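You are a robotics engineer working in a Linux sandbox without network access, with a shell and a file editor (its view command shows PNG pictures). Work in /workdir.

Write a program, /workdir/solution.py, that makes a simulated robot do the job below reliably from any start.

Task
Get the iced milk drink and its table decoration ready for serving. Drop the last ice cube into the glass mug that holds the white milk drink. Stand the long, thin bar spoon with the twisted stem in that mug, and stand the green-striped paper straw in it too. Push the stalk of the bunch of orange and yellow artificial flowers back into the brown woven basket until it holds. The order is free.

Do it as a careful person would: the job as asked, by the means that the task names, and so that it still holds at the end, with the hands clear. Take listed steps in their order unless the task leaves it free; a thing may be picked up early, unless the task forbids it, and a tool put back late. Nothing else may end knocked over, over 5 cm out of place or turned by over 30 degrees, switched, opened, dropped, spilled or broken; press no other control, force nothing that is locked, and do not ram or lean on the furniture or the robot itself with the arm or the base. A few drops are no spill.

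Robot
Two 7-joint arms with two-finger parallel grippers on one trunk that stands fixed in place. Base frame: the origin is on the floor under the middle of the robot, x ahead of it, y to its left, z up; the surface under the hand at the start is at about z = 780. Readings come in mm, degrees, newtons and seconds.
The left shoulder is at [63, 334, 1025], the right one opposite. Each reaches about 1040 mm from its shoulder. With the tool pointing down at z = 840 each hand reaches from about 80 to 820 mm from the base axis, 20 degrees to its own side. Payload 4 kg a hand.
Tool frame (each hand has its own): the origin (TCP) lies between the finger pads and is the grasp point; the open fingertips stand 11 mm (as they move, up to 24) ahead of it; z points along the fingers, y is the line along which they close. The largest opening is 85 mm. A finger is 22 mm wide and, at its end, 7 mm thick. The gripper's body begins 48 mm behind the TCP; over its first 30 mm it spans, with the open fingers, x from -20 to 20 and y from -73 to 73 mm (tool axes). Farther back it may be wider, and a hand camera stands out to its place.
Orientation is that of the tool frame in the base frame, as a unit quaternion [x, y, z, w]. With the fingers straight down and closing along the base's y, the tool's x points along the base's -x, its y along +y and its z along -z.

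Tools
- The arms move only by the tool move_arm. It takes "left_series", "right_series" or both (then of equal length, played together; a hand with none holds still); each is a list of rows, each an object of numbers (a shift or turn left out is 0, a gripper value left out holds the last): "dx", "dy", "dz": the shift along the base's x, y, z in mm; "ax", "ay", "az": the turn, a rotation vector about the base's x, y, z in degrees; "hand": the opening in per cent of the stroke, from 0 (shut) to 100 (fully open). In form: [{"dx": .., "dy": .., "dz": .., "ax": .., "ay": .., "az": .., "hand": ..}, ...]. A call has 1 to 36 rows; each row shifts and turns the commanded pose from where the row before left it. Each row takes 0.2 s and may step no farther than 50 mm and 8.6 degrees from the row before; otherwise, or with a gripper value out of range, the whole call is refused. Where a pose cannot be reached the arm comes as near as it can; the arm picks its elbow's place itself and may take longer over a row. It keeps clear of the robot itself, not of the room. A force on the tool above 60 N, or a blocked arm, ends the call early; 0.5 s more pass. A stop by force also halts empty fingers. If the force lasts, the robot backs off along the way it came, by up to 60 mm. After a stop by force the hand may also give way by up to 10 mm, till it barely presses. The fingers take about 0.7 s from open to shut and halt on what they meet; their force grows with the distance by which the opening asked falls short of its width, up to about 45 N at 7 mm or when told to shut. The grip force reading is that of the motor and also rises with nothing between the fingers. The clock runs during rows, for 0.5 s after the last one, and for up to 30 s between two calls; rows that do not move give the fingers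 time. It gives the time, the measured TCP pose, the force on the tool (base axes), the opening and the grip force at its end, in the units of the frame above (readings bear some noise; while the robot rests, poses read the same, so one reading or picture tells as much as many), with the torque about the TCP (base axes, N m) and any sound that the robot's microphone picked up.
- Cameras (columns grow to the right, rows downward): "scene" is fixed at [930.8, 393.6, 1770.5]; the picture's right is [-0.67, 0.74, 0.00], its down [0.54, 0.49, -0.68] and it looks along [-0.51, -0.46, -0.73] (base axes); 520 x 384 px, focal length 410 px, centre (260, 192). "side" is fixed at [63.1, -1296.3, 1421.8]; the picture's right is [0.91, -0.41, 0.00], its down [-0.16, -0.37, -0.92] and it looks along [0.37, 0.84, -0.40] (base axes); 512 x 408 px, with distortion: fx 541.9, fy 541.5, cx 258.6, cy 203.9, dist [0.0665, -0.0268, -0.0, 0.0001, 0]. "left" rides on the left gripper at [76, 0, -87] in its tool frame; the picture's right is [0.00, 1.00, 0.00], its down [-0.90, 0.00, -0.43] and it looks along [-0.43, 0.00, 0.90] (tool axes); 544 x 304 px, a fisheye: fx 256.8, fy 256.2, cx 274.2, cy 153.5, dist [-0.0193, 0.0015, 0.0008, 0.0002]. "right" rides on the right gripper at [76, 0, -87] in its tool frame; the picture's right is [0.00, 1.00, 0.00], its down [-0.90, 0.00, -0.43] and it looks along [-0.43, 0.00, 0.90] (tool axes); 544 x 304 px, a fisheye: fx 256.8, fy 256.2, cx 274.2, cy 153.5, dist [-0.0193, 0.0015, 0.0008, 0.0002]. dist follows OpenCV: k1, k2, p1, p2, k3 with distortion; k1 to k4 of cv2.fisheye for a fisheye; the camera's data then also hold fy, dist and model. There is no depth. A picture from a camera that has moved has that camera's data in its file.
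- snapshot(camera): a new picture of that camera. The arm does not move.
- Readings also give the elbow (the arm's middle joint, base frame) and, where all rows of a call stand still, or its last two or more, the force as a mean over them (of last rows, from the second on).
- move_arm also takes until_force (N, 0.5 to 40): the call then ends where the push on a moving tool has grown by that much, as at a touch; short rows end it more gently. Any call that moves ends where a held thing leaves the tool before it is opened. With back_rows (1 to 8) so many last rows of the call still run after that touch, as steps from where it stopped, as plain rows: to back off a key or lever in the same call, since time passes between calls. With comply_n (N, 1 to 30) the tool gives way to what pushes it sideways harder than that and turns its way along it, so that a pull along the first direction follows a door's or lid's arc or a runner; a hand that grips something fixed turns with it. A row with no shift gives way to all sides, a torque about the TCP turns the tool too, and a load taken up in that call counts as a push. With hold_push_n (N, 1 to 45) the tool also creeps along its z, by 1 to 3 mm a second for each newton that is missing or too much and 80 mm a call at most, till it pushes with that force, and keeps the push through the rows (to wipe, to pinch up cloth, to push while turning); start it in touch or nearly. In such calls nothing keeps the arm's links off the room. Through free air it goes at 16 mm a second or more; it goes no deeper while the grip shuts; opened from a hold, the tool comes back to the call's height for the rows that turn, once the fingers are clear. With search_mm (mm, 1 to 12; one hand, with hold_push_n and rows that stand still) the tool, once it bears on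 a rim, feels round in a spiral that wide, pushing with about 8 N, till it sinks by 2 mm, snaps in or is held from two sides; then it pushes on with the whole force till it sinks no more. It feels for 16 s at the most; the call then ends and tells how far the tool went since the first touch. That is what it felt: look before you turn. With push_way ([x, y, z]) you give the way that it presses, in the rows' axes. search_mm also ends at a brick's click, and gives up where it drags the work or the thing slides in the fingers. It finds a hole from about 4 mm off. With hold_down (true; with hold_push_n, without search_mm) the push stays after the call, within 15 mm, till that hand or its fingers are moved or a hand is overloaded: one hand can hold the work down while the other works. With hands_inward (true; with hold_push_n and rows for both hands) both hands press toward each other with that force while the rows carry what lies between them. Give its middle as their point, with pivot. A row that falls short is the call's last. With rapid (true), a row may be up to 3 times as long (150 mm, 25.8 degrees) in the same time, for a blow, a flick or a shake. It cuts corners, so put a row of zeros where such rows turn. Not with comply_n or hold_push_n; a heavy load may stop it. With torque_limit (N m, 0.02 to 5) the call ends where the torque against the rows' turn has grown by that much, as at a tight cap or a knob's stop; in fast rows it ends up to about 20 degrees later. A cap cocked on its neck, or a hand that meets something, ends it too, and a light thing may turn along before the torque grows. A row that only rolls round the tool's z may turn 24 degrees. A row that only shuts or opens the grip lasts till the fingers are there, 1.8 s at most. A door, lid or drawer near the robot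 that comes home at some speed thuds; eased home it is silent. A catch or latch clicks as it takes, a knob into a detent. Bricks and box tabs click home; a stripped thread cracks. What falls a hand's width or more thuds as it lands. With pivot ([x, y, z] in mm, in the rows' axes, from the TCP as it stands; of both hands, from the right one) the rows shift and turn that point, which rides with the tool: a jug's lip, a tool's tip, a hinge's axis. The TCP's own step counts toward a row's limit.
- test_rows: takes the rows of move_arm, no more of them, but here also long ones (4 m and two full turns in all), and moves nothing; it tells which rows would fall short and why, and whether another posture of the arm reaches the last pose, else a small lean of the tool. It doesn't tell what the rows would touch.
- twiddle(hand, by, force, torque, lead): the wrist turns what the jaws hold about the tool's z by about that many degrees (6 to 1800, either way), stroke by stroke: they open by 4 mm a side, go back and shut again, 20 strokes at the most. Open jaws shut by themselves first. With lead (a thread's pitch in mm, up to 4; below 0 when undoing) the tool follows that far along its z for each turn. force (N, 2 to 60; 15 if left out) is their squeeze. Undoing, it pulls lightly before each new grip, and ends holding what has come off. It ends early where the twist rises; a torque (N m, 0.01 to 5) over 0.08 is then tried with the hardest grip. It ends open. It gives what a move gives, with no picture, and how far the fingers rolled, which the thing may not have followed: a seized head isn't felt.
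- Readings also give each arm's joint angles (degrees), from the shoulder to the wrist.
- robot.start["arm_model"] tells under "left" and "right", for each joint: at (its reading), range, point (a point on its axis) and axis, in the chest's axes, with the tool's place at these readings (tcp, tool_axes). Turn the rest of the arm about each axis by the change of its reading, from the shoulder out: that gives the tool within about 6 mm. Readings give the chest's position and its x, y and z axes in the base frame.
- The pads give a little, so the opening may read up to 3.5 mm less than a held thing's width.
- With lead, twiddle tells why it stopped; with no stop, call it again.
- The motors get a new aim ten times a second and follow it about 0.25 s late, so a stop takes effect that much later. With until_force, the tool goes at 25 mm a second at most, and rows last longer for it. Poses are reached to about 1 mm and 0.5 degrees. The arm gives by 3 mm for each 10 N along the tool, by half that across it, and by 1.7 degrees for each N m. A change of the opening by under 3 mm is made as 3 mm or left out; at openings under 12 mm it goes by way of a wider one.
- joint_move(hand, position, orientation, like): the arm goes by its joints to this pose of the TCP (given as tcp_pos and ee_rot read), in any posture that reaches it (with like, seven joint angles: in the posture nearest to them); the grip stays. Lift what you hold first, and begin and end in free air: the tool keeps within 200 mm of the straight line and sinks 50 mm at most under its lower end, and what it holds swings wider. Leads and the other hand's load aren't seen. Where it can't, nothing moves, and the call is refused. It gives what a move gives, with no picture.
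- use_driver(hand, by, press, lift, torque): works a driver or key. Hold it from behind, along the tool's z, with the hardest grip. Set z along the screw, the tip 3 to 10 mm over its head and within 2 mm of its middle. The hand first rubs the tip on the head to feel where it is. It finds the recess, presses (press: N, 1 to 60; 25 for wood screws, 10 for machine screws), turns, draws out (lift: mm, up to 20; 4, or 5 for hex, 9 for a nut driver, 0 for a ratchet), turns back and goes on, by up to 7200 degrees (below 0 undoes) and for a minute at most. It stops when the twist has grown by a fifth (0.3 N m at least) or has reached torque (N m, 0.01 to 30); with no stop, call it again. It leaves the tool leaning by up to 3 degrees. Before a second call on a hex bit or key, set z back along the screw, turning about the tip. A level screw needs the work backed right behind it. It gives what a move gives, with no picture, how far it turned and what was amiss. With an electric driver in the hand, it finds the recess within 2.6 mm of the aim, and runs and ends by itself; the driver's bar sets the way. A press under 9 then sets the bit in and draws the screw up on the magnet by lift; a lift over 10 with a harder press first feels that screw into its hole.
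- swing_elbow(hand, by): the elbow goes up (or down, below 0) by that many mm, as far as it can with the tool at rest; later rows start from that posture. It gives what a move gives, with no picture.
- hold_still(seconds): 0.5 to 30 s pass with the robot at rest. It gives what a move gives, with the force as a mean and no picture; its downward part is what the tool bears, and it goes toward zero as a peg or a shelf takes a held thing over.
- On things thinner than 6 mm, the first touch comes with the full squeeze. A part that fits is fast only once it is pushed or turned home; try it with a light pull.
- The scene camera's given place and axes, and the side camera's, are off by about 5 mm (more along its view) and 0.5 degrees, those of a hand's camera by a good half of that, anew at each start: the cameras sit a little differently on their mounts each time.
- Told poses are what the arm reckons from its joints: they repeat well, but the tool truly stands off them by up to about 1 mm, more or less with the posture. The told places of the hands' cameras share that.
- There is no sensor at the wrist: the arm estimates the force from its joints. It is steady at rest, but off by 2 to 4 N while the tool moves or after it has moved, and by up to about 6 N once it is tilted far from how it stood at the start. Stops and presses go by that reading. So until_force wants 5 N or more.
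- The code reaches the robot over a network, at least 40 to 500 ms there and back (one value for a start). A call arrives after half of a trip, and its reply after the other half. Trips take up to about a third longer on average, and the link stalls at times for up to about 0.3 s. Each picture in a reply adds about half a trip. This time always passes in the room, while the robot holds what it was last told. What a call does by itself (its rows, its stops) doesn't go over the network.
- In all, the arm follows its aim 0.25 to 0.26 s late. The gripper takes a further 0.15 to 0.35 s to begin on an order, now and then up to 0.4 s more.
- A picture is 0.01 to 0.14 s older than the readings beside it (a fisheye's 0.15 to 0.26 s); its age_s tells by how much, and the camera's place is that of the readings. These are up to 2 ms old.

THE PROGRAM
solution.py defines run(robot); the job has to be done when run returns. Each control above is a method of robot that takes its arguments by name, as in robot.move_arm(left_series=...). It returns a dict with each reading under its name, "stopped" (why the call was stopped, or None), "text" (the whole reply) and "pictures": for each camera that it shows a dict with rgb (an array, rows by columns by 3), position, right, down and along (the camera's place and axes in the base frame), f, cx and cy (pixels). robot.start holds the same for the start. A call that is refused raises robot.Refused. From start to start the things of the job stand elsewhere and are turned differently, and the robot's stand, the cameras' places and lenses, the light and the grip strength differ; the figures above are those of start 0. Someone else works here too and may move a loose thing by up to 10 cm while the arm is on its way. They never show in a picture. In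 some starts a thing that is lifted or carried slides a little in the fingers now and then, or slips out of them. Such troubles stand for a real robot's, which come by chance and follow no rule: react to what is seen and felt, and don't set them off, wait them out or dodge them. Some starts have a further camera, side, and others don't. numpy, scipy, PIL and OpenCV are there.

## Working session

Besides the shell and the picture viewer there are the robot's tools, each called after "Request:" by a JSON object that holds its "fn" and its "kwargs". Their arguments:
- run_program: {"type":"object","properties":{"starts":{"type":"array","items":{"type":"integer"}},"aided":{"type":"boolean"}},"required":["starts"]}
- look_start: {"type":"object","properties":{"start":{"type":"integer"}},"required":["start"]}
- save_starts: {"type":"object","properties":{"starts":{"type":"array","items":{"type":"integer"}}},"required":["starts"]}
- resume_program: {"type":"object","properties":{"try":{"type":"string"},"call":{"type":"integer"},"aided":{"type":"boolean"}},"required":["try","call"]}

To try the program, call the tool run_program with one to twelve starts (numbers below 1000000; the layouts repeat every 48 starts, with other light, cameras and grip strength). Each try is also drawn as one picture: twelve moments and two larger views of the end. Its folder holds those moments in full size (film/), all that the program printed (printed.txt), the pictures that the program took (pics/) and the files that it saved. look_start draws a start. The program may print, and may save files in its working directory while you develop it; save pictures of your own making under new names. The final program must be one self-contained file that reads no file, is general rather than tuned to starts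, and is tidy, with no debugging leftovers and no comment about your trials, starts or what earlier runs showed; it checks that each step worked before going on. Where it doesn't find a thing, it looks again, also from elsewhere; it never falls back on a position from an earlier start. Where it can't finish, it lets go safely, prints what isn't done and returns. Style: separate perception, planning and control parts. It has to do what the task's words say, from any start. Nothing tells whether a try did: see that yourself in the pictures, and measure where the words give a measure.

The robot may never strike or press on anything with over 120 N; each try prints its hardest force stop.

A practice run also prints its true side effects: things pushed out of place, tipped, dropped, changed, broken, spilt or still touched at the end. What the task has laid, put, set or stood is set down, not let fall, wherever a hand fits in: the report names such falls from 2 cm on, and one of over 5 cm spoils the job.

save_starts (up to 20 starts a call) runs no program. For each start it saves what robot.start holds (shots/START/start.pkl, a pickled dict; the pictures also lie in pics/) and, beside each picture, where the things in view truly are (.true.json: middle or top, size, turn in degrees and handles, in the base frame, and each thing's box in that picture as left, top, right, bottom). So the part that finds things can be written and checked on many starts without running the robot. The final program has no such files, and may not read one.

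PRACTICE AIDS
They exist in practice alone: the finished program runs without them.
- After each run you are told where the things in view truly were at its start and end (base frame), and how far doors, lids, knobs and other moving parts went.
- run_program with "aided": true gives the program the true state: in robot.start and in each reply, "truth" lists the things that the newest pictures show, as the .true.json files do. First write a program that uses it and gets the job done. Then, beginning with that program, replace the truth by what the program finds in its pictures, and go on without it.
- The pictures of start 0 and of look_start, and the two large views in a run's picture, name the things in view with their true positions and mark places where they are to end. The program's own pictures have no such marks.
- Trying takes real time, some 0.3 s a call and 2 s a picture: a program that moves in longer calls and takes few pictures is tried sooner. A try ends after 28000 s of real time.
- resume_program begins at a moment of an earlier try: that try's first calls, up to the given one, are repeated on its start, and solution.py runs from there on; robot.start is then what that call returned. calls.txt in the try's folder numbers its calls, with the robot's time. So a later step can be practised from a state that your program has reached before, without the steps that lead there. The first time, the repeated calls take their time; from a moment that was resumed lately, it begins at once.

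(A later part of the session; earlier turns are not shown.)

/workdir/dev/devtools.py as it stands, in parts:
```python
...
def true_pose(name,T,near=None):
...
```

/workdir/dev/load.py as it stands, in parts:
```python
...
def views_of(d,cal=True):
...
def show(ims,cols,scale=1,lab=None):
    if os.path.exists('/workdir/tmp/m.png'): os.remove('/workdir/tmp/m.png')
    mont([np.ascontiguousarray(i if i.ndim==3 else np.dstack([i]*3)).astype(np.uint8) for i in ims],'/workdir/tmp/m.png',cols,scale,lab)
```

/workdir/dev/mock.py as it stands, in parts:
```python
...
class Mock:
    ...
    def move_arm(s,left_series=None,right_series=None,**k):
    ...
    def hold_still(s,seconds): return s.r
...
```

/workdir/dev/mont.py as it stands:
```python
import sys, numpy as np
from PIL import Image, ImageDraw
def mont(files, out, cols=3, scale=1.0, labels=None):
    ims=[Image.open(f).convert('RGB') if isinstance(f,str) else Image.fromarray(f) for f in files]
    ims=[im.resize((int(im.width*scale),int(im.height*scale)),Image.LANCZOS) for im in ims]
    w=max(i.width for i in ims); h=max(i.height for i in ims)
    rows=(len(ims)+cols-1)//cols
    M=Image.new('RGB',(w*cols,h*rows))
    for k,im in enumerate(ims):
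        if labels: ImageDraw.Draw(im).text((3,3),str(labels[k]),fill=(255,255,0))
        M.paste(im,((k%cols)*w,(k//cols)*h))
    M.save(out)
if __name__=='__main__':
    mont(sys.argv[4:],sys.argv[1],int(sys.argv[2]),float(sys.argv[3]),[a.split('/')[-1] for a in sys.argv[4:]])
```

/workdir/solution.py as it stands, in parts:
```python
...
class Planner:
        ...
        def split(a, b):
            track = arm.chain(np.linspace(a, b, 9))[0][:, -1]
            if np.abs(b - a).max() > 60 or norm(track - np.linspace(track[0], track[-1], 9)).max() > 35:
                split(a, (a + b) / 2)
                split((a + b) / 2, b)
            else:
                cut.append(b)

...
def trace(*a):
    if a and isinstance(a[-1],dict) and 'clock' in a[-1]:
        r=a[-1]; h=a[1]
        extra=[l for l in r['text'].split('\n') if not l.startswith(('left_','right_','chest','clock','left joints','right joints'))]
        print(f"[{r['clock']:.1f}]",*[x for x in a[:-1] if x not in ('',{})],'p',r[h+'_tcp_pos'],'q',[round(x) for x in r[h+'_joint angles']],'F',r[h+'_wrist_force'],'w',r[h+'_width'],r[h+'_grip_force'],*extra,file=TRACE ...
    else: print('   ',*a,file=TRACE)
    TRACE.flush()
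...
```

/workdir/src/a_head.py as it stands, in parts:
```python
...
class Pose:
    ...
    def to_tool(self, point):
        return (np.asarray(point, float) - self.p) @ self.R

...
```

```bash
cd /workdir; cat dev/e17.py | head -40; echo ------; cat dev/e18.py | head -40; ls -d runs/* | awk -F_ '{print $1}' | uniq | tr '\n' ' '; for d in runs/0[34]*; do if [ -f $d/printed.txt ] && grep -q -i -E "ask|under" $d/printed.txt; then echo $d; head -c 900 $d/printed.txt; fi; done | head -120
```

```text
def run(robot):
    global trace
    fixstart(robot); bot=Robot(robot); T=truth(robot.start)
    tr=trace; trace=lambda *a:None
    def r(tag,name,pic=True):
        x=snap(bot,'right',tag) if pic else bot.reading; t=truth(x).get(name,{}); R=bot.reading
        print(tag,R['right_tcp_pos'],R['right_wrist_force'],R['right_width'],t.get('centre'),t.get('yaw'),t.get('tilt'),(R['stopped'] or '')[:60],[l for l in R['text'].split('\n') if not l.startswith(('left','right','chest','clock','stopped'))])
    bot.travel('left',[(0,[Pose(np.array([350,480,1150.]),frame(-UP,[-1,0,0]))])],NONE)
    mug=at_height(T['glass mug_top']['top'],912); things=true_things(T)
    c=T['ice cube']; opts=[]
    for k in range(4):
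        h=heading(c['yaw']+90*k)
        for tilt in (0,15,25,35):
            for sg in (1,-1):
                z=heading(c['yaw']+90*k,tilt-90); G=Pose.placing([0,0,14],np.array(c['centre'])+UP*3,frame(z,sg*h))
                opts.append((tilt/2,[G.shifted(-z*190),G,G.shifted(UP*170)]))
    bot.grip('right',45); k=bot.travel('right',opts,things); _,G,L=opts[k][1]; r('ice hover','ice cube')
    bot.move('right',G.shifted(-G.R[:,2]*50)); r('ice near','ice cube')
    bot.move('right',G,step=10); bot.grip('right',0); r('ice shut','ice cube')
    bot.move('right',L,step=20); r('ice up','ice cube')
    opts=[(t,[Pose.placing([0,0,14],mug+UP*h,frame(heading(45,t-90),heading(az))) for h in (70,-25)]) for az in range(0,360,45) for t in (0,12)]
    k=bot.travel("right",opts,things[1:]); r("over mug","ice cube"); A,B=opts[k][1]
    bot.move('right',B,step=15); bot.grip('right',35); r('dropped','ice cube'); bot.move('right',A.shifted(UP*60)); r('above','ice cube')
    for name,hold,length,azs in (('paper straw',165,197,(0,15,-15)),('bar spoon',180,290,(75,90,60))):
        s=T[name]; opts=[]; c=at_height(s['centre'],783)
        for sg in ((1,-1) if 'straw' in name else (1,)):
            d=heading(s['yaw'])*sg; g=c+d*(length/2-hold)
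            for flip in (1,-1):
                G=Pose.placing([0,0,23.7],at_height(g,780.8),frame(-UP,-d*flip)); opts.append((0 if flip>0 else 50,[G.shifted(UP*180),G],G.to_tool(g+d*hold),d@G.R))
        bot.grip('right',26); k=bot.travel('right',[o[:2] for o in opts],things); _,(A,G),end,down=opts[k]; r('hover',name)
        bot.move('right',G.shifted(UP*15)); bot.move('right',G,step=5); r('at',name); bot.grip('right',0); r('shut',name,False)
        bot.move('right',A,step=20); r('up',name)
        bot.load['right']=rod_balls(end,end-down*length,8); opts=[]; R0=frame(-down,[0,0,1])
        for az in azs:
            axis=heading(az,90-25); R=frame(axis,heading(az,-25))@R0.T; foot=at_height(mug-heading(az)*24,793)
            P=Pose.placing(end,foot,R); opts.append((0,[P.shifted(axis*150+UP*40),P.shifted(axis*150),P,P.shifted(-P.R[:,2]*80)]))
        k=bot.travel("right",opts,things[1:]); A,B,P,E=opts[k][1]; r('over mug',name)
        bot.move('right',B,P.shifted(unit(B.p-P.p)*40),step=20); bot.move('right',P,step=8,until_force=5); r('in',name)
        bot.grip('right',22); r('open',name,False); bot.load['right']=NONE; bot.move('right',E,E.shifted(UP*100)); r('away',name)
    snap(bot,'side')
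------
def run(robot):
    global trace
    fixstart(robot); bot=Robot(robot)
    tr=trace; trace=lambda *a:None
    V=variant()
    def r(tag):
        R=bot.reading; t=truth(R).get('paper straw',{})
        print(tag,R['right_tcp_pos'],'w',R['right_width'],'g',R['right_grip_force'],t.get('centre'),t.get('yaw'),t.get('tilt'),(R['stopped'] or '')[:60],[l for l in R['text'].split('\n') if not l.startswith(('left','right','chest','clock','stopped'))])
    bot.reading=robot.hold_still(seconds=0.5); G=bot.pose('right'); bot.aim['right']=G
    for o in ((7,6.5,6,5.5,5),(4.5,),(4,),(3.5,),(3,))[V]:
        bot.grip('right',14); r('pre')
        bot.grip('right',o); r(f'ask {o}')
        bot.reading=robot.hold_still(seconds=1); r('  still')
        bot.move('right',G.shifted(UP*30),step=10); r('  up')
        bot.move('right',G,step=10)
    bot.grip('right',20); bot.move('right',G.shifted(UP*100))
runs/004 runs/005 runs/006 runs/007 runs/008 runs/009 runs/010 runs/011 runs/012 runs/013 runs/014 runs/015 runs/016 runs/017 runs/018 runs/019 runs/020 runs/021 runs/022 runs/023 runs/024 runs/025 runs/026 runs/027 runs/028 runs/029 runs/030 runs/031 runs/032 runs/033 runs/034 runs/035 runs/036 runs/037 runs/038 runs/039 runs/040 runs/041 runs/042 runs/043 runs/044 runs/045 runs/046 runs/047 runs/048 runs/049 runs/050 runs/051 runs/052 runs/053 runs/054 runs/055 runs/056 runs/038_start1
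pre [428.0, -342.3, 804.8] w 13.6 g 0.0 [450.0, -405.0, 783.0] -70.0 0  []
ask 7 [428.0, -342.3, 804.7] w 7.5 g 0.1 [450.0, -405.0, 783.0] -70.0 0  []
  still [428.0, -342.3, 804.7] w 7.5 g 0.0 [450.0, -405.0, 783.0] -70.0 0  []
  up [426.9, -342.4, 835.1] w 7.5 g 0.1 [450.0, -405.0, 783.0] -70.0 0  []
pre [426.9, -342.5, 805.1] w 14.3 g 0.0 [449.0, -405.0, 783.0] -70.0 23  []
ask 6.5 [426.9, -342.5, 805.1] w 7.1 g 0.0 [449.0, -405.0, 783.0] -70.0 23  []
  still [426.9, -342.5, 805.1] w 7.1 g 0.0 [449.0, -405.0, 783.0] -70.0 23  []
  up [427.0, -342.1, 834.9] w 7.1 g 0.0 [449.0, -405.0, 783.0] -70.0 23  []
pre [427.3, -342.6, 804.8] w 13.9 g 0.0 [446.0, -406.0, 783.0] -73.0 157  []
ask 6 [427.3, -342.6, 804.8] w 6.1 g 0.0 [452.0, -404.0, 783.0] -68.0 157  []
  still [427.3, -342.6, 804.8] w 6.1 g 0.0 [452.0, -404.0, 783.0] -68.0 157  []
  up [427.2, -342.8, 835.2] w 6.1 g 0.0 [451.0, -40runs/039_start1
pre [427.9, -342.5, 804.5] w 13.6 g 0.1 [450.0, -405.0, 783.0] -70.0 0  []
ask 4.5 [427.9, -342.5, 804.5] w 5.4 g 8.8 [451.0, -405.0, 783.0] -70.0 2  []
  still [427.9, -342.5, 804.4] w 5.4 g 9.7 [451.0, -405.0, 783.0] -70.0 2  []
  up [427.3, -342.7, 835.1] w 5.4 g 9.0 [450.0, -405.0, 813.0] -70.0 2  []
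runs/040_start1
pre [427.9, -342.5, 804.5] w 13.6 g 0.1 [450.0, -405.0, 783.0] -70.0 0  []
ask 4 [427.9, -342.5, 804.5] w 5.4 g 8.8 [451.0, -405.0, 783.0] -70.0 2  []
  still [427.9, -342.5, 804.4] w 5.4 g 9.7 [451.0, -405.0, 783.0] -70.0 2  []
  up [427.3, -342.7, 835.1] w 5.4 g 9.0 [450.0, -405.0, 813.0] -70.0 2  []
runs/041_start1
pre [427.9, -342.5, 804.5] w 13.6 g 0.1 [450.0, -405.0, 783.0] -70.0 0  []
ask 3.5 [427.9, -342.5, 804.5] w 5.4 g 8.8 [451.0, -405.0, 783.0] -70.0 2  []
  still [427.9, -342.5, 804.4] w 5.4 g 9.7 [451.0, -405.0, 783.0] -70.0 2  []
  up [427.3, -342.7, 835.1] w 5.4 g 9.0 [450.0, -405.0, 813.0] -70.0 2  []
runs/042_start1
pre [427.9, -342.5, 804.5] w 13.6 g 0.1 [450.0, -405.0, 783.0] -70.0 0  []
ask 3 [427.9, -342.5, 804.5] w 4.1 g 37.6 [451.0, -405.0, 783.0] -70.0 2  []
  still [427.9, -342.5, 804.4] w 2.4 g 36.9 [451.0, -405.0, 783.0] -70.0 21  []
  up [427.3, -342.7, 835.1] w 2.4 g 36.2 [450.0, -405.0, 813.0] -70.0 21  []
runs/049_start100
bunch: the fingers stand at 0 mm and do not hold the bunch
bunch: the fingers stand at 0 mm and do not hold the bunch
bunch: the fingers stand at 0 mm and do not hold the bunch
bunch: the fingers stand at 0 mm and do not hold the bunch
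bunch: the fingers stand at 0 mm and do not hold the bunch
bunch: the fingers stand at 0 mm and do not hold the bunch
bunch: the fingers stand at 0 mm and do not hold the bunch
bunch: the fingers stand at 0 mm and do not hold the bunch
bunch: the fingers stand at 0 mm and do not hold the bunch
bunch: the fingers stand at 0 mm and do not hold the bunch
bunch: the fingers stand at 0 mm and do not hold the bunch
bunch: the fingers stand at 0 mm and do not hold the bunch
bunch: the fingers stand at 0 mm and do not hold the bunch
bunch: the fingers stand at 0 mm and do not hold the bunch
straw: the straw is not seen where it was
Not done: push the flowers into runs/049_start101
ice: the ice is nowhere to be seen
bunch: the stalk does not find the hole
bunch: the stalk does not find the hole
bunch: the stalk does not find the hole
bunch: the stalk does not find the hole
bunch: the stalk does not find the hole
bunch: the stalk does not find the hole
bunch: the stalk does not find the hole
straw: the right arm finds no way to where it is needed
straw: the right arm finds no way to where it is needed
straw: the right arm finds no way to where it is needed
straw: the right arm finds no way to where it is needed
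straw: the right arm finds no way to where it is needed
straw: the right arm finds no way to where it is needed
straw: the right arm finds no way to where it is needed
Not done: drop the ice cube into the mug; push the flowers into the basket; stand the straw in the mug
runs/049_start102
bunch: the bunch is not seen where it was
bunch: the bunch is not seen where it was
bunch: the bunch is not seen where it was
bunch: the bunch is not seen where it was
bunch: the bunch is not seen where it was
bunch: the bunch is not seen where it was
bunch: the stalk does not find the hole
bunch: the left hand was stopped in row 3 (left hand): the held thing left the tool; the commanded pose is now the measured one
bunch: the bunch is nowhere to be seen
Not done: push the flowers into the basket
```

```bash
cd /workdir; for r in 043 044 045 046 047 048 049 050 051 052; do d=$(ls -d runs/${r}_* | head -1); echo "== $r $(ls -d runs/${r}_* | wc -l)"; grep -A9 "def grip_gently\|def pinch" $d/solution.py | head -12;  grep -E '"straw": Hold' $d/solution.py | cut -c1-150; done; python3 - <<'E'
import re,glob
for d in sorted(glob.glob('/workdir/runs/04[3-9]_*')+glob.glob('/workdir/runs/05[0-2]_*')):
    try: T=open(d+'/trace.txt').read().split('\n')
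    except: continue
    on=0
    for l in T:
        if 'at straw' in l: on=1; seq=[]
        elif on and (m:=re.search(r' w ([\d.]+) ([\d.]+)',l)):
            if float(m[1])<9: seq.append(m[1]+'/'+m[2])
            if 'hop' in l or len(seq)>30: on=0; print(d[14:],' '.join(seq[-7:]))
E
```

```text
== 043 1
== 044 1
== 045 1
== 046 2
== 047 12
== 048 2
== 049 4
    def grip_gently(self, hand, width):
        """Takes a thin-walled thing. The fingers land up to a millimetre off what is asked, so they are asked for
        just under its width, and anew until they bear on it."""
        for under in np.linspace(0.3, 0.7, 14):
            self.grip(hand, width - under)
            if self.squeeze(hand) >= 3.5:
                return
            self.grip(hand, width + 8)

    def hop(self, hand, q):
         "spoon": Hold(28, (2, 9), 21.3), "straw": Hold(28, (3.5, 8), 21.3)}
== 050 6
    def grip_gently(self, hand, width):
        """Takes a thin-walled thing. The fingers land up to a millimetre off what is asked, so they are asked for
        just under its width, and anew until they bear on it."""
        for under in np.linspace(0.3, 0.7, 14):
            self.grip(hand, width - under)
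            if self.squeeze(hand) >= 3.5:
                return
            self.grip(hand, width + 8)

    def hop(self, hand, q):
         "spoon": Hold(28, (2, 9), 21.3), "straw": Hold(28, (3.5, 8), 21.3)}
== 051 8
    def grip_gently(self, hand, width):
        """Takes a thin-walled thing. The fingers land up to a millimetre off what is asked, so they are asked for
        just under its width, and anew until they bear on it."""
        for under in np.linspace(0.3, 0.7, 14):
            self.grip(hand, width - under)
            if self.squeeze(hand) >= 3.5:
                return
            self.grip(hand, width + 8)

    def hop(self, hand, q):
         "spoon": Hold(28, (2, 9), 21.3), "straw": Hold(28, (3.5, 8), 21.3)}
== 052 2
    def grip_gently(self, hand, width):
        """Takes a thin-walled thing. The fingers land up to a millimetre off what is asked, so they are asked for
        just under its width, and anew until they bear on it."""
        for under in np.linspace(0.3, 0.7, 14):
            self.grip(hand, width - under)
            if self.squeeze(hand) >= 3.5:
                return
            self.grip(hand, width + 8)

    def hop(self, hand, q):
         "spoon": Hold(28, (2, 9), 21.3), "straw": Hold(28, (3.5, 8), 21.3)}
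046_start13 5.6/8.5 5.6/8.5 5.6/7.9
046_start2 5.5/8.0 5.5/8.0 5.5/8.1
047_start101 5.6/6.1 5.6/5.9 5.6/6.1
047_start102 3.1/38.0
047_start102 3.7/4.4
047_start102 3.1/0.4
047_start102 4.0/4.9
047_start102 3.1/0.2
047_start103 3.1/37.2
047_start103 0.0/1.5
047_start103 0.0/0.0
047_start103 0.0/31.7
047_start103 0.0/32.2
047_start104 5.6/6.4 5.6/6.1 5.6/6.3
047_start105 3.6/33.9
047_start105 0.0/0.2
047_start105 2.6/0.1
047_start105 2.6/3.4
047_start105 3.3/0.2
047_start107 3.6/41.1
047_start107 0.0/10.2
047_start107 3.1/8.2
047_start107 3.6/0.1
047_start107 4.8/0.2 4.8/0.1 4.8/0.1
047_start108 5.4/11.0 5.4/9.7 5.4/10.1
047_start109 4.0/36.4
047_start109 3.6/0.3
047_start109 4.8/6.8 4.8/6.8 4.8/6.6
047_start110 5.5/9.0 5.5/8.6 5.5/8.9
047_start111 5.7/7.2 5.7/7.3 5.7/7.2
049_start100 5.9/0.0 5.9/0.1 5.9/0.1 6.4/0.1 5.6/3.6 5.3/2.8 5.3/3.4
049_start101 5.6/3.8 5.6/3.5 5.6/3.4
049_start102 5.9/0.0 5.9/0.1 5.9/0.0 6.5/0.0 5.3/4.1 5.3/4.6 5.3/4.1
049_start103 5.9/0.1 5.9/0.0 5.9/0.1 5.9/0.0 5.2/5.5 5.2/5.4 5.2/5.1
050_start100 5.9/0.0 5.9/0.1 5.9/0.1 5.9/0.1 5.3/5.3 5.3/5.4 5.3/5.1
050_start101 6.0/0.1 6.0/0.1 6.0/0.1 6.4/0.0 5.6/3.6 5.2/3.1 5.2/3.7
050_start102 5.9/0.1 5.9/0.0 5.9/0.1 6.5/0.1 5.6/4.8 5.3/4.0 5.3/4.4
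050_start103 5.9/0.0 5.9/0.0 5.9/0.0 5.9/0.0 5.2/5.6 5.2/5.8 5.2/5.0
050_start110 6.1/0.0 6.1/0.1 6.1/0.1 6.1/0.2 5.2/4.4 5.2/4.3 5.2/4.8
050_start143 6.1/0.1 6.1/0.1 6.1/0.0 6.4/0.1 5.1/5.3 5.1/5.5 5.1/5.7
051_start100 5.9/0.1 5.9/0.0 5.9/0.0 6.4/0.1 5.3/3.7 5.3/3.9 5.3/4.0
051_start102 5.9/0.0 5.9/0.0 5.9/0.0 5.9/0.1 5.9/0.0 5.9/0.1 5.9/0.0
051_start102 5.9/0.1 6.5/0.1 5.6/3.9 5.3/3.6 5.3/4.7
051_start104 6.1/0.0 6.1/0.0 6.1/0.0 6.4/0.1 5.1/3.9 5.1/3.9 5.1/4.2
051_start105 5.9/0.1 5.9/0.1 5.9/0.1 6.3/0.0 5.3/3.6 5.3/3.6 5.3/3.8
051_start106 5.9/0.1 5.9/0.1 5.9/0.0 5.9/0.0 5.2/4.7 5.2/5.0 5.2/4.6
051_start107 5.5/0.1 5.5/0.5 6.0/0.0 6.0/0.0 6.0/0.1 6.0/0.0 5.5/0.1
051_start107 6.0/0.0 6.0/0.1 6.0/0.2 6.0/0.1 5.3/6.7 5.3/6.5 5.3/6.6
051_start108 6.1/0.1 6.1/0.0 6.1/0.1 6.5/0.0 5.1/4.1 5.1/3.4 5.1/3.7
051_start143 6.1/0.1 6.1/0.1 6.1/0.1 6.4/0.0 5.8/3.6 5.1/4.1 5.1/4.4
052_start106 5.9/0.1 6.5/0.0 5.2/3.8 5.2/3.7 5.2/3.4
052_start107 6.0/0.1 5.5/0.5 6.0/0.5 6.0/0.1 5.3/5.8 5.3/6.2 5.3/6.1
```

```bash
cd /workdir; cp solution.py tmp/solution_056.py; cat > solution.py <<'E'
import numpy as np
def run(robot):
    def g(o,n=1):
        r=robot.move_arm(right_series=[{"hand":100*o/85}]*n); return r
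    def s(r): return f"{r['right_width']}/{r['right_grip_force']}"
    robot.move_arm(right_series=[{"dz":10}]*3)
    for pre in (14,20):
        out=[]
        for o in np.arange(6.6,3.3,-0.2):
            a=g(pre); t=a['clock']; r=g(o); out.append(f"{o:.1f}:({a['right_width']}){s(r)}[{r['clock']-t:.1f}]")
        print('air pre',pre,' '.join(out))
    out=[]
    for o in [5.4]*10+[5.0]*10+[4.6]*10:
        a=g(14); r=g(o); out.append(f"{o:.1f}:({a['right_width']}){s(r)}")
    print('air same',' '.join(out))
    out=[]
    for o in [5.4,5.2,5.0,4.8,4.6,4.4,4.2,4.0,5.4,5.4,5.4]:
        t=r['clock']; r=g(o); out.append(f"{o:.1f}:{s(r)}[{r['clock']-t:.1f}]")
    print('air direct',' '.join(out)); print(r['text'][-400:])
    g(28); robot.move_arm(right_series=[{"dz":-10}]*3)
    out=[]
    for o in np.arange(5.3,3.5,-0.05):
        a=g(14); r=g(o); h=robot.hold_still(seconds=0.5); out.append(f"{o:.2f}:({a['right_width']}){s(r)}>{s(h)}")
        if h['right_grip_force']>3.3: break
    print('straw',' '.join(out))
    g(28); robot.move_arm(right_series=[{"dz":20}]*5)
E
```

```text
(no output)
```

Request:
{"fn": "resume_program", "kwargs": {"try": "056_start135", "call": 304, "aided": true}}

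```text
start 135: the program ran to its end; ended at 775 s after 168 calls; force stops 0; side effects: straws straw3 broken; picture: runs/057_start135/film.png
truly, at the start (base frame, mm): ice cube middle [872.0, -325.0, 796.0], turned 143.0 degrees; glass mug middle [420.0, -94.0, 846.0], turned 103.0 degrees; bar spoon middle [408.0, -354.0, 784.0], turned 62.0 degrees; glass mug top [425.0, -117.0, 791.0], turned 103.0 degrees; paper straw middle [545.0, -162.0, 783.0], turned -65.0 degrees; woven flower basket middle [719.0, -183.0, 826.0], turned -138.0 degrees; artificial flower bunch middle [528.0, 254.0, 836.0], turned -138.0 degrees
truly, at the end (base frame, mm): ice cube middle [411.0, -104.0, 835.0], turned 45.0 degrees; glass mug middle [420.0, -94.0, 846.0], turned 103.0 degrees; bar spoon middle [427.0, -77.0, 917.0], turned -93.0 degrees; glass mug top [425.0, -117.0, 791.0], turned 103.0 degrees; paper straw middle [541.0, -164.0, 781.0], turned -64.0 degrees; woven flower basket middle [723.0, -185.0, 826.0], turned -136.0 degrees; artificial flower bunch middle [710.0, -194.0, 877.0], turned -86.0 degrees; spoon middle [720.0, -370.0, 789.0], turned -4.0 degrees; serving spoon middle [750.0, -435.0, 791.0], turned 3.0 degrees; clear plastic tub middle [750.0, 50.0, 812.0], turned -88.0 degrees; coconut jelly middle [749.0, 50.0, 790.0]; teaspoon middle [690.0, -540.0, 787.0], turned 5.0 degrees; glass ice bowl middle [900.0, -345.0, 798.0], turned -90.0 degrees; dial middle [690.0, -640.0, 828.0], turned to 0.0 degrees (shut 0.0, open 355.0); kitchen timer middle [690.0, -640.0, 797.0], turned -90.0 degrees
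truly, parts that move: golden syrup bottle flip lid turns from 0 (shut) to 150 (open) degrees: -0 at the start, -0 to -0 on the way, -0 at the end; dial turns from 0 (shut) to 355 (open) degrees: 0 at the start, 0 to 0 on the way, 0 at the end
air pre 14 6.6:(13.6)7.2/0.1[1.3] 6.4:(14.4)6.8/0.0[1.3] 6.2:(13.6)5.6/0.0[1.1] 6.0:(14.4)5.2/0.1[1.3] 5.8:(14.0)6.0/0.1[1.3] 5.6:(14.0)6.4/0.0[1.2] 5.4:(14.4)4.8/0.1[1.3] 5.2:(13.6)5.2/0.1[1.1] 5.0:(14.4)4.8/0.0[1.3] 4.8:(13.6)5.6/0.1[1.3] 4.6:(13.6)5.2/0.0[1.3] 4.4:(14.4)4.4/0.0[1.3] 4.2:(13.6)3.2/0.0[1.3] 4.0:(14.4)4.4/0.1[1.3] 3.8:(13.6)3.2/0.1[1.1] 3.6:(14.4)2.4/0.1[1.3] 3.4:(13.6)3.2/0.0[1.3]
air pre 20 6.6:(20.0)6.4/0.0[1.3] 6.4:(20.4)7.2/0.0[1.4] 6.2:(20.0)6.0/0.0[1.3] 6.0:(20.0)6.4/0.1[1.3] 5.8:(20.4)6.8/0.0[1.3] 5.6:(19.6)5.2/0.0[1.4] 5.4:(20.4)4.8/0.0[1.4] 5.2:(19.6)5.6/0.1[1.3] 5.0:(19.6)5.2/0.0[1.3] 4.8:(20.0)4.4/0.2[1.3] 4.6:(20.4)4.8/0.1[1.3] 4.4:(19.6)3.6/0.1[1.3] 4.2:(20.4)5.2/0.1[1.3] 4.0:(20.0)4.0/0.0[1.3] 3.8:(20.0)4.4/0.1[1.3] 3.6:(20.4)2.8/0.1[1.3] 3.4:(19.6)3.6/0.1[1.3]
air same 5.4:(13.6)5.2/0.0 5.4:(14.0)6.4/0.0 5.4:(14.4)4.8/0.0 5.4:(13.6)5.6/0.2 5.4:(13.6)5.2/0.0 5.4:(14.4)4.8/0.1 5.4:(14.0)5.6/0.1 5.4:(13.6)5.6/0.0 5.4:(13.6)5.2/0.0 5.4:(14.4)4.8/0.1 5.0:(13.6)5.2/0.1 5.0:(14.4)4.8/0.1 5.0:(13.6)5.6/0.0 5.0:(13.6)5.2/0.1 5.0:(14.0)4.4/0.0 5.0:(14.4)4.8/0.1 5.0:(14.0)4.0/0.0 5.0:(14.0)4.0/0.1 5.0:(14.0)4.0/0.0 5.0:(14.0)4.4/0.0 4.6:(14.4)5.2/0.0 4.6:(14.0)4.0/0.1 4.6:(14.0)4.4/0.0 4.6:(14.4)4.4/0.1 4.6:(13.6)5.2/0.0 4.6:(14.4)4.4/0.1 4.6:(13.6)5.2/0.1 4.6:(14.4)4.4/0.0 4.6:(13.6)5.2/0.1 4.6:(14.4)4.4/0.0
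air direct 5.4:4.4/0.0[0.9] 5.2:4.4/0.0[0.9] 5.0:4.4/0.0[0.9] 4.8:4.4/0.0[0.9] 4.6:4.4/0.1[1.0] 4.4:4.4/0.0[0.9] 4.2:4.4/0.0[0.9] 4.0:4.4/0.0[0.9] 5.4:4.4/0.1[0.9] 5.4:4.4/0.1[0.9] 5.4:4.4/0.0[0.9]
0.3, -0.7, 2.1]
right_mean force: [0.34, -0.69, 2.07]
right_wrist_torque: [-0.02, 0.08, -0.21]
right_width: 4.4
right_grip_force: 0.0
right_joint angles: [-6.0, 39.1, -25.2, 98.8, 22.5, 36.9, -94.1]
right_elbow: [321.0, -363.1, 1353.1]
right joints allow a turn about the tool's z of: [150.0, -310.0]
chest position: [0.2, -0.0, 1024.7]
chest axes: [[1.0, 0.0, 0.0], [0.0, 1.0, 0.0], [0.0, 0.0, 1.0]]
straw 5.30:(13.6)5.6/2.1>5.6/1.5 5.25:(14.0)6.0/0.3>6.0/0.4 5.20:(13.6)5.6/1.5>5.6/1.3 5.15:(13.6)5.6/1.0>5.6/0.7 5.10:(13.6)5.6/0.9>5.6/0.7 5.05:(13.6)5.6/0.9>5.6/0.7 5.00:(13.6)5.6/0.3>5.6/1.1 4.95:(13.6)3.2/37.8>2.8/37.5
```

```bash
cd /workdir; cat > solution.py <<'E'
import numpy as np
def run(robot):
    def g(o,n=1):
        r=robot.move_arm(right_series=[{"hand":100*o/85}]*n); return r
    def s(r): return f"{r['right_width']}/{r['right_grip_force']}"
    robot.move_arm(right_series=[{"dz":10}]*3)
    out=[]
    for pre in np.arange(12.4,22,0.4):
        a=g(pre); r=g(5.4); out.append(f"{a['right_width']}>{r['right_width']}")
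    print('air',' '.join(out))
    g(28); robot.move_arm(right_series=[{"dz":-10}]*3)
    for o in (5.6,5.4):
        out=[]
        for pre in 13+(np.arange(40)*3.7)%8:
            a=g(pre); r=g(o); h=robot.hold_still(seconds=0.5); out.append(f"{a['right_width']}>{s(h)}")
        print('straw',o,' '.join(out))
    g(28); robot.move_arm(right_series=[{"dz":20}]*5)
E
for r in 138 141; do n=$(grep -n "" runs/056_start$r/calls.txt | wc -l); t=$(grep -B1 "at straw" runs/056_start$r/trace.txt | head -1 | cut -c1-30); echo $r $t; grep -A3 -F " $(echo $t | sed -E 's/\[([0-9.]+)\].*/\1/') s" runs/056_start$r/calls.txt; done
```

```text
138 [411.8] rows right 11 {'until_
233 411.8 s move_arm
234 412.9 s hold_still
235 412.9 s snapshot
236 414.1 s move_arm
141 [550.4] rows right 11 {'until_
292 550.4 s move_arm
293 551.6 s hold_still
294 551.9 s snapshot
295 553.4 s move_arm
```

Request:
{"fn": "resume_program", "kwargs": {"try": "056_start135", "call": 304, "aided": true}}

```text
start 135: the program ran to its end; ended at 937 s after 293 calls; force stops 0; side effects: none; picture: runs/058_start135/film.png
truly, at the start (base frame, mm): ice cube middle [872.0, -325.0, 796.0], turned 143.0 degrees; glass mug middle [420.0, -94.0, 846.0], turned 103.0 degrees; bar spoon middle [408.0, -354.0, 784.0], turned 62.0 degrees; glass mug top [425.0, -117.0, 791.0], turned 103.0 degrees; paper straw middle [545.0, -162.0, 783.0], turned -65.0 degrees; woven flower basket middle [719.0, -183.0, 826.0], turned -138.0 degrees; artificial flower bunch middle [528.0, 254.0, 836.0], turned -138.0 degrees
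truly, at the end (base frame, mm): glass mug middle [420.0, -94.0, 846.0], turned 103.0 degrees; bar spoon middle [427.0, -77.0, 917.0], turned -93.0 degrees; glass mug top [425.0, -117.0, 791.0], turned 103.0 degrees; paper straw middle [547.0, -167.0, 783.0], turned -64.0 degrees; woven flower basket middle [723.0, -185.0, 826.0], turned -136.0 degrees; artificial flower bunch middle [710.0, -194.0, 877.0], turned -86.0 degrees; spoon middle [720.0, -370.0, 789.0], turned -4.0 degrees; serving spoon middle [750.0, -435.0, 791.0], turned 3.0 degrees; clear plastic tub middle [750.0, 50.0, 812.0], turned -88.0 degrees; coconut jelly middle [749.0, 50.0, 790.0]; teaspoon middle [690.0, -540.0, 787.0], turned 5.0 degrees; glass ice bowl middle [900.0, -345.0, 798.0], turned -90.0 degrees; dial middle [690.0, -640.0, 828.0], turned to 0.0 degrees (shut 0.0, open 355.0); kitchen timer middle [690.0, -640.0, 797.0], turned -90.0 degrees
truly, parts that move: dial turns from 0 (shut) to 355 (open) degrees: 0 at the start, 0 to 0 on the way, 0 at the end
air 12.8>5.2 13.2>4.8 12.8>5.6 13.6>4.8 14.0>6.0 14.0>6.0 15.2>4.4 15.2>4.8 15.9>6.0 15.9>5.6 16.8>5.6 16.4>5.2 17.2>4.4 17.6>5.2 18.0>6.4 18.4>4.4 18.4>5.2 19.2>4.4 19.6>5.2 20.0>4.4 20.4>4.8 20.8>6.0 20.8>6.0 22.0>6.0
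straw 5.6 13.2>6.4/0.0 16.4>5.6/3.4 20.0>5.6/0.3 15.6>5.6/0.9 20.0>5.6/0.1 15.6>5.6/1.6 18.8>6.0/0.5 14.8>5.6/1.9 18.8>5.6/0.0 14.4>5.6/1.9 18.0>5.6/0.1 13.6>5.6/1.8 17.6>5.6/1.1 12.8>5.6/0.8 16.8>5.6/0.2 20.8>5.6/0.1 15.6>5.6/1.0 19.6>5.6/0.3 15.6>5.6/0.6 18.8>5.6/0.1 14.4>5.6/1.7 18.8>5.6/0.1 14.4>5.6/2.7 18.0>5.6/0.1 13.6>5.6/1.8 17.6>5.6/0.6 12.8>5.6/0.8 16.8>5.6/0.6 20.8>5.6/0.1 15.6>5.6/0.5 19.6>5.6/1.1 15.6>5.6/0.5 18.8>5.6/0.2 14.8>5.6/0.6 18.8>5.6/0.0 14.8>5.6/0.6 17.6>5.6/0.7 13.6>5.6/0.8 17.6>5.6/0.8 12.8>5.6/1.0
straw 5.4 12.8>5.6/0.3 16.8>5.6/0.7 20.0>6.0/0.0 15.6>5.6/1.5 20.0>5.6/0.1 15.6>5.6/1.7 18.8>5.6/0.0 14.4>5.6/1.9 18.8>6.0/0.1 13.6>5.6/1.5 17.6>5.6/0.5 13.6>5.6/0.7 18.0>5.6/0.2 12.8>5.6/1.6 16.8>5.6/0.6 20.8>5.6/0.0 15.6>5.6/1.7 20.0>5.6/0.7 15.6>5.6/0.4 18.8>5.6/0.5 14.8>5.6/0.7 18.8>6.0/0.4 14.8>5.6/1.7 17.6>5.6/0.1 13.6>5.6/1.9 18.0>5.6/0.1 12.8>5.6/2.4 16.8>5.6/0.2 20.8>5.6/0.4 15.6>5.6/0.5 20.0>5.6/0.0 15.6>5.6/1.7 18.8>5.6/0.1 14.8>5.6/1.0 18.8>5.6/0.2 14.4>5.6/3.0 18.0>6.0/0.2 13.6>5.6/1.2 17.6>5.6/0.8 13.6>5.6/2.1
```

```bash
cd /workdir; cat > tmp/q.py <<'E'
exec(open('/workdir/dev/load.py').read())
ims=[];lab=[]
for r in ['056_start135','055_start135','056_start138','056_start141','055_start130','055_start128','054_start122']:
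    V=views_of('/workdir/runs/'+r); T={}; n=0
    for v in V:
        T.update(v.truth)
        if v.tag in('at straw',) and n<3:
            p=true_pose('straw',T); a=v.tool.to_tool(p.p); d=v.tool.R.T@p.z; c=a-d*a[0]/d[0]; n+=1
            print(r,v.k,'tool z',v.tool.p[2].round(1),'up in tool',v.tool.R[2].round(2),'straw at',c.round(1),'dir',d.round(2),'F',v.reading[v.hand+'_wrist_force'],'q',np.round(v.reading[v.hand+'_joint angles']))
            if n==1 and len(ims)<4: ims.append(v.rgb); lab.append(r)
show(ims,2,1.2,lab)
E
python3 tmp/q.py; sed -n '/at straw/,+4p' runs/056_start135/trace.txt | head -6 | cut -c1-200
```

```text
056_start135 64 tool z 806.6 up in tool [-0.   -0.17 -0.98] straw at [ 0.   0.8 23.8] dir [-1.   -0.01  0.  ] F [2.4, -0.5, 4.6] q [ -5.  42. -24. 100.  24.  33. -96.]
056_start135 67 tool z 806.7 up in tool [-0.   -0.18 -0.98] straw at [ 0.   0.4 24. ] dir [-1.  0. -0.] F [0.7, -0.7, 5.2] q [ -3.  41. -20. 100.  20.  32. -92.]
056_start135 70 tool z 806.6 up in tool [-0.    0.17 -0.98] straw at [ 0.  -0.1 24. ] dir [ 1.   -0.01 -0.  ] F [-0.8, 1.1, 6.5] q [-10.  44. -29.  99.  31.  35.  80.]
055_start135 48 tool z 803.6 up in tool [-0. -0. -1.] straw at [ 0.  -0.5 20.6] dir [-1.   -0.01  0.  ] F [2.4, 0.6, 3.6] q [-150.  -49. -144.   88.  -33.   54.  -48.]
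056_start138 48 tool z 804.0 up in tool [ 0. -0. -1.] straw at [ 0.  -0.4 21. ] dir [ 1. -0.  0.] F [0.4, 0.2, -1.5] q [ 31.  36. -26. 114.  26.  36.  62.]
056_start141 56 tool z 804.2 up in tool [ 0.  0. -1.] straw at [ 0.  -0.  21.2] dir [-1.   -0.01 -0.  ] F [1.3, 0.0, 3.3] q [-26.  65. -75. 102.  67.  71. 147.]
055_start130 62 tool z 805.3 up in tool [ 0.   -0.09 -1.  ] straw at [ 0.   1.8 22.2] dir [ 1.    0.01 -0.  ] F [0.1, -0.5, 2.1] q [-17.  52. -51.  96.  47.  51. -80.]
055_start130 65 tool z 803.8 up in tool [ 0.  0. -1.] straw at [ 0.  -0.7 20.8] dir [-1.    0.01 -0.  ] F [0.8, 0.4, 0.1] q [-22.  72. -80.  91.  72.  80.  85.]
055_start128 48 tool z 804.4 up in tool [ 0.  0. -1.] straw at [ 0.  -0.7 21.4] dir [1. 0. 0.] F [-1.0, 0.0, 1.0] q [ 16.  53. -37.  81.  35.  58.  24.]
054_start122 51 tool z 803.9 up in tool [ 0.  0. -1.] straw at [ 0.  -1.3 20.9] dir [-1.    0.01 -0.  ] F [-0.2, 0.0, 0.8] q [ 19.  34. -12. 114.  12.  33. 139.]
    view 64 right at straw
[564.1] rows right 1 p [569.1, -220.9, 805.5] q [-5, 42, -24, 100, 25, 33, -96] F [0.6, -1.2, 3.2] w 5.6 1.9
[566.6] rows right 1 p [569.3, -220.7, 805.9] q [-5, 42, -24, 100, 24, 33, -96] F [2.6, -0.5, 2.6] w 14.0 0.0
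[567.7] rows right 1 p [569.0, -220.8, 805.2] q [-5, 42, -24, 100, 25, 33, -96] F [-0.5, -1.2, 4.0] w 5.6 0.2
[570.2] rows right 1 p [569.5, -220.5, 805.9] q [-5, 42, -24, 100, 25, 33, -96] F [1.3, 0.9, 3.1] w 13.6 0.1
    view 67 right at straw
```

View /workdir/tmp/m.png

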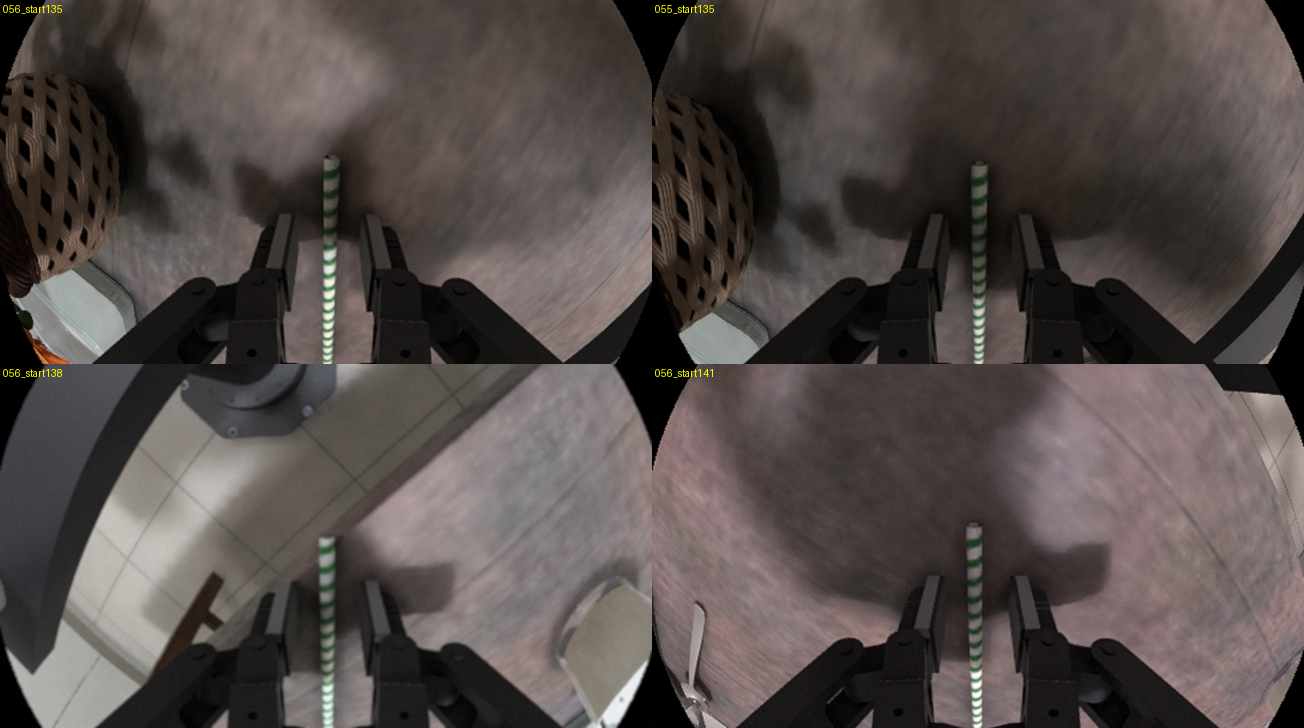

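Request:
{"fn": "resume_program", "kwargs": {"try": "056_start138", "call": 235, "aided": true}}

```text
start 138: the program ran to its end; ended at 746 s after 293 calls; force stops 0; side effects: none; picture: runs/059_start138/film.png
truly, at the start (base frame, mm): ice cube middle [822.0, -324.0, 796.0], turned 143.0 degrees; glass mug middle [493.0, 75.0, 846.0], turned -22.0 degrees; bar spoon middle [422.0, -480.0, 784.0], turned -100.0 degrees; glass mug top [471.0, 84.0, 791.0], turned -22.0 degrees; paper straw middle [365.0, -74.0, 783.0], turned -44.0 degrees; woven flower basket middle [619.0, -205.0, 826.0], turned 173.0 degrees; artificial flower bunch middle [478.0, 254.0, 836.0], turned -138.0 degrees; spoon middle [670.0, -370.0, 789.0], turned -4.0 degrees; clear plastic tub middle [700.0, 50.0, 812.0], turned -88.0 degrees; coconut jelly middle [699.0, 50.0, 790.0]
truly, at the end (base frame, mm): ice cube middle [461.0, 101.0, 835.0], turned 135.0 degrees; glass mug middle [493.0, 75.0, 846.0], turned -22.0 degrees; bar spoon middle [466.0, 124.0, 917.0], turned -90.0 degrees; glass mug top [471.0, 84.0, 791.0], turned -22.0 degrees; paper straw middle [364.0, -76.0, 783.0], turned -44.0 degrees; woven flower basket middle [620.0, -207.0, 826.0], turned 176.0 degrees; artificial flower bunch middle [606.0, -216.0, 877.0], turned -88.0 degrees; clear plastic tub middle [700.0, 50.0, 812.0], turned -88.0 degrees; coconut jelly middle [699.0, 50.0, 790.0]
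truly, parts that move: golden syrup bottle flip lid turns from 0 (shut) to 150 (open) degrees: -0 at the start, -0 to -0 on the way, -0 at the end; dial turns from 0 (shut) to 355 (open) degrees: 0 at the start, 0 to 0 on the way, 0 at the end
air 12.0>5.9 12.9>5.9 12.9>5.9 14.0>5.9 14.0>4.5 14.3>5.3 14.8>5.9 15.1>6.4 15.1>4.5 15.7>5.3 16.0>6.4 17.1>4.5 17.6>5.3 17.9>5.9 17.9>6.4 18.5>4.8 18.8>5.3 19.3>4.8 19.6>5.6 19.6>5.3 19.9>6.4 21.3>4.5 21.6>5.3 21.3>4.5
straw 5.6 12.3>5.9/3.2 16.8>5.6/0.6 19.9>5.6/0.5 15.7>5.6/1.5 19.9>5.9/0.0 16.0>5.9/0.1 18.8>5.6/0.5 14.8>5.9/0.2 18.8>5.9/0.1 14.0>5.9/0.0 17.9>5.6/0.4 14.0>5.9/0.1 17.9>5.9/0.0 12.9>5.9/0.0 16.8>5.6/0.2 20.7>5.9/0.0 16.0>5.9/0.1 19.9>5.9/0.0 15.7>5.6/0.5 18.8>5.9/0.0 14.8>5.9/0.0 18.8>5.9/0.1 14.8>5.6/0.4 17.9>5.9/0.1 14.0>5.9/0.1 17.9>5.9/0.0 12.9>5.6/0.9 16.8>5.9/0.0 20.7>5.9/0.1 16.0>5.9/0.1 19.6>5.6/1.0 16.0>5.9/0.1 18.8>5.9/0.1 14.8>5.9/0.2 18.8>5.6/0.7 14.8>5.9/0.1 17.9>5.9/0.0 14.0>5.9/0.0 17.9>5.6/0.8 12.9>5.9/0.1
straw 5.4 12.9>5.9/0.0 16.8>5.9/0.1 20.7>5.6/0.0 16.0>5.9/0.0 19.9>5.9/0.0 16.0>5.6/0.3 18.8>5.9/0.0 14.8>5.9/0.2 18.8>5.9/0.0 14.0>5.6/0.5 17.9>5.9/0.1 14.0>5.9/0.0 17.9>5.9/0.1 12.9>5.6/0.2 16.8>5.9/0.1 20.7>5.9/0.1 16.0>5.9/0.1 19.6>5.6/0.4 16.0>5.9/0.1 18.8>5.9/0.0 14.8>5.9/0.0 18.8>5.6/1.0 14.0>5.9/0.0 17.9>5.9/0.0 14.0>5.9/0.0 17.9>5.6/0.6 12.9>5.9/0.0 16.8>5.9/0.0 20.7>5.9/0.1 16.0>5.6/0.1 19.9>5.9/0.2 16.0>5.9/0.1 19.9>5.6/0.4 14.8>5.9/0.1 18.8>5.9/0.0 14.8>5.9/0.1 17.9>5.6/0.4 14.0>5.9/0.0 17.9>5.9/0.0 12.9>5.9/0.1
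```

```bash
cd /workdir; cat runs/038_start1/printed.txt | grep -E "^ask" | cut -c1-60; cat > solution.py <<'E'
import numpy as np
def run(robot):
    rnd=np.random.default_rng(1)
    def g(o,n=1):
        r=robot.move_arm(right_series=[{"hand":100*o/85}]*n); return r
    P={'fixed':lambda:[14],'anchor7':lambda:[14,rnd.uniform(6.4,7.6),14],'wide':lambda:[rnd.uniform(19,24),rnd.uniform(11,15)],'small':lambda:[rnd.uniform(9,12)]}
    for name,p in P.items():
        out=[]
        for i in range(24):
            w=[g(o)['right_width'] for o in p()]; g(5.4); h=robot.hold_still(seconds=0.5)
            out.append(','.join(f'{x:.1f}' for x in w[-2:])+f">{h['right_width']}/{h['right_grip_force']}")
        print(name,' '.join(out))
    g(28); robot.move_arm(right_series=[{"dz":20}]*5)
E
```

```text
ask 7 [428.0, -342.3, 804.7] w 7.5 g 0.1 [450.0, -405.0, 783
ask 6.5 [426.9, -342.5, 805.1] w 7.1 g 0.0 [449.0, -405.0, 7
ask 6 [427.3, -342.6, 804.8] w 6.1 g 0.0 [452.0, -404.0, 783
ask 5.5 [427.2, -342.7, 804.7] w 6.5 g 0.1 [451.0, -405.0, 7
ask 5 [427.2, -342.7, 804.8] w 5.1 g 3.0 [450.0, -405.0, 783
```

Request:
{"fn": "resume_program", "kwargs": {"try": "056_start138", "call": 235}}

```text
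start 138: the program ran to its end; ended at 825 s after 362 calls; force stops 0; side effects: straws straw3 broken; picture: runs/060_start138/film.png
truly, at the start (base frame, mm): ice cube middle [822.0, -324.0, 796.0], turned 143.0 degrees; glass mug middle [493.0, 75.0, 846.0], turned -22.0 degrees; bar spoon middle [422.0, -480.0, 784.0], turned -100.0 degrees; glass mug top [471.0, 84.0, 791.0], turned -22.0 degrees; paper straw middle [365.0, -74.0, 783.0], turned -44.0 degrees; woven flower basket middle [619.0, -205.0, 826.0], turned 173.0 degrees; artificial flower bunch middle [478.0, 254.0, 836.0], turned -138.0 degrees; spoon middle [670.0, -370.0, 789.0], turned -4.0 degrees; clear plastic tub middle [700.0, 50.0, 812.0], turned -88.0 degrees; coconut jelly middle [699.0, 50.0, 790.0]
truly, at the end (base frame, mm): glass mug middle [493.0, 75.0, 846.0], turned -22.0 degrees; bar spoon middle [466.0, 124.0, 917.0], turned -90.0 degrees; glass mug top [471.0, 84.0, 791.0], turned -22.0 degrees; paper straw middle [364.0, -75.0, 782.0], turned -44.0 degrees; woven flower basket middle [620.0, -207.0, 826.0], turned 176.0 degrees; artificial flower bunch middle [606.0, -216.0, 877.0], turned -88.0 degrees; clear plastic tub middle [700.0, 50.0, 812.0], turned -88.0 degrees; coconut jelly middle [699.0, 50.0, 790.0]
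fixed 14.0>4.8/2.3 14.0>5.6/0.0 14.0>5.6/0.3 13.7>5.3/1.4 14.0>5.3/6.1 14.0>5.6/0.1 13.7>4.8/1.2 14.0>5.6/0.0 13.7>5.3/1.8 14.0>5.9/0.9 13.7>5.6/0.0 14.3>5.3/2.2 14.0>5.9/0.1 14.0>5.9/0.1 14.0>5.9/0.0 14.0>5.6/0.0 13.7>5.3/0.6 14.0>5.9/0.0 14.0>5.9/0.1 14.0>5.9/0.1 14.0>5.6/0.0 13.7>5.6/0.0 13.7>5.3/1.4 14.0>5.9/0.1
anchor7 5.9,14.0>5.9/0.0 8.4,14.3>5.3/3.4 5.9,14.0>5.9/0.0 8.1,14.0>5.6/0.1 7.6,13.7>5.3/2.0 5.9,14.0>5.9/0.0 8.1,14.0>5.6/0.1 7.6,13.7>5.3/1.6 8.1,14.0>5.9/0.0 5.9,14.0>5.6/0.0 7.6,13.7>5.3/1.6 8.1,14.0>5.9/0.0 5.9,14.0>5.6/0.1 7.6,13.7>5.3/1.9 5.9,14.0>5.9/0.0 8.1,14.0>5.6/0.1 5.3,14.0>5.9/0.0 5.9,14.0>5.9/0.0 5.6,13.7>5.3/0.3 5.9,14.0>5.9/0.1 8.1,14.0>5.6/0.0 7.6,13.7>5.3/1.3 8.1,14.0>5.9/0.0 8.1,14.0>5.6/0.0
wide 23.5,13.7>5.3/0.5 22.1,12.0>5.9/0.1 19.9,14.8>5.9/0.0 22.1,12.0>5.9/0.0 22.1,14.0>5.9/0.1 22.1,15.1>5.9/0.1 19.3,13.2>6.4/0.0 21.3,11.2>5.3/4.0 22.1,14.8>5.9/0.1 22.1,12.0>5.9/0.1 22.7,12.9>5.9/0.0 22.1,14.0>5.9/0.0 19.9,14.0>5.9/0.1 22.1,14.0>6.4/0.1 20.4,14.3>5.3/4.5 19.9,10.9>5.9/0.0 22.7,14.8>5.9/0.0 24.1,12.9>5.6/0.0 20.7,10.9>5.6/0.1 22.7,13.7>5.3/0.9 22.7,12.0>5.9/0.1 19.9,14.0>5.9/0.1 22.7,14.8>5.9/0.1 19.9,12.9>5.9/0.0
small 12.0>5.9/0.0 10.1>5.9/0.1 11.2>6.4/0.1 8.4>5.3/1.7 10.9>5.9/0.0 12.0>5.9/0.0 12.0>5.9/0.1 12.0>5.6/0.0 10.9>5.3/1.3 10.1>5.9/0.1 11.2>5.3/5.0 10.1>5.6/0.0 11.5>5.3/1.1 10.1>5.3/0.3 12.0>5.9/0.1 10.1>5.6/0.0 9.5>5.6/0.0 9.5>5.3/3.3 10.9>5.9/0.1 10.1>5.3/4.9 10.1>5.9/0.1 9.5>5.3/0.9 10.1>5.9/0.0 10.1>5.3/3.3
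```

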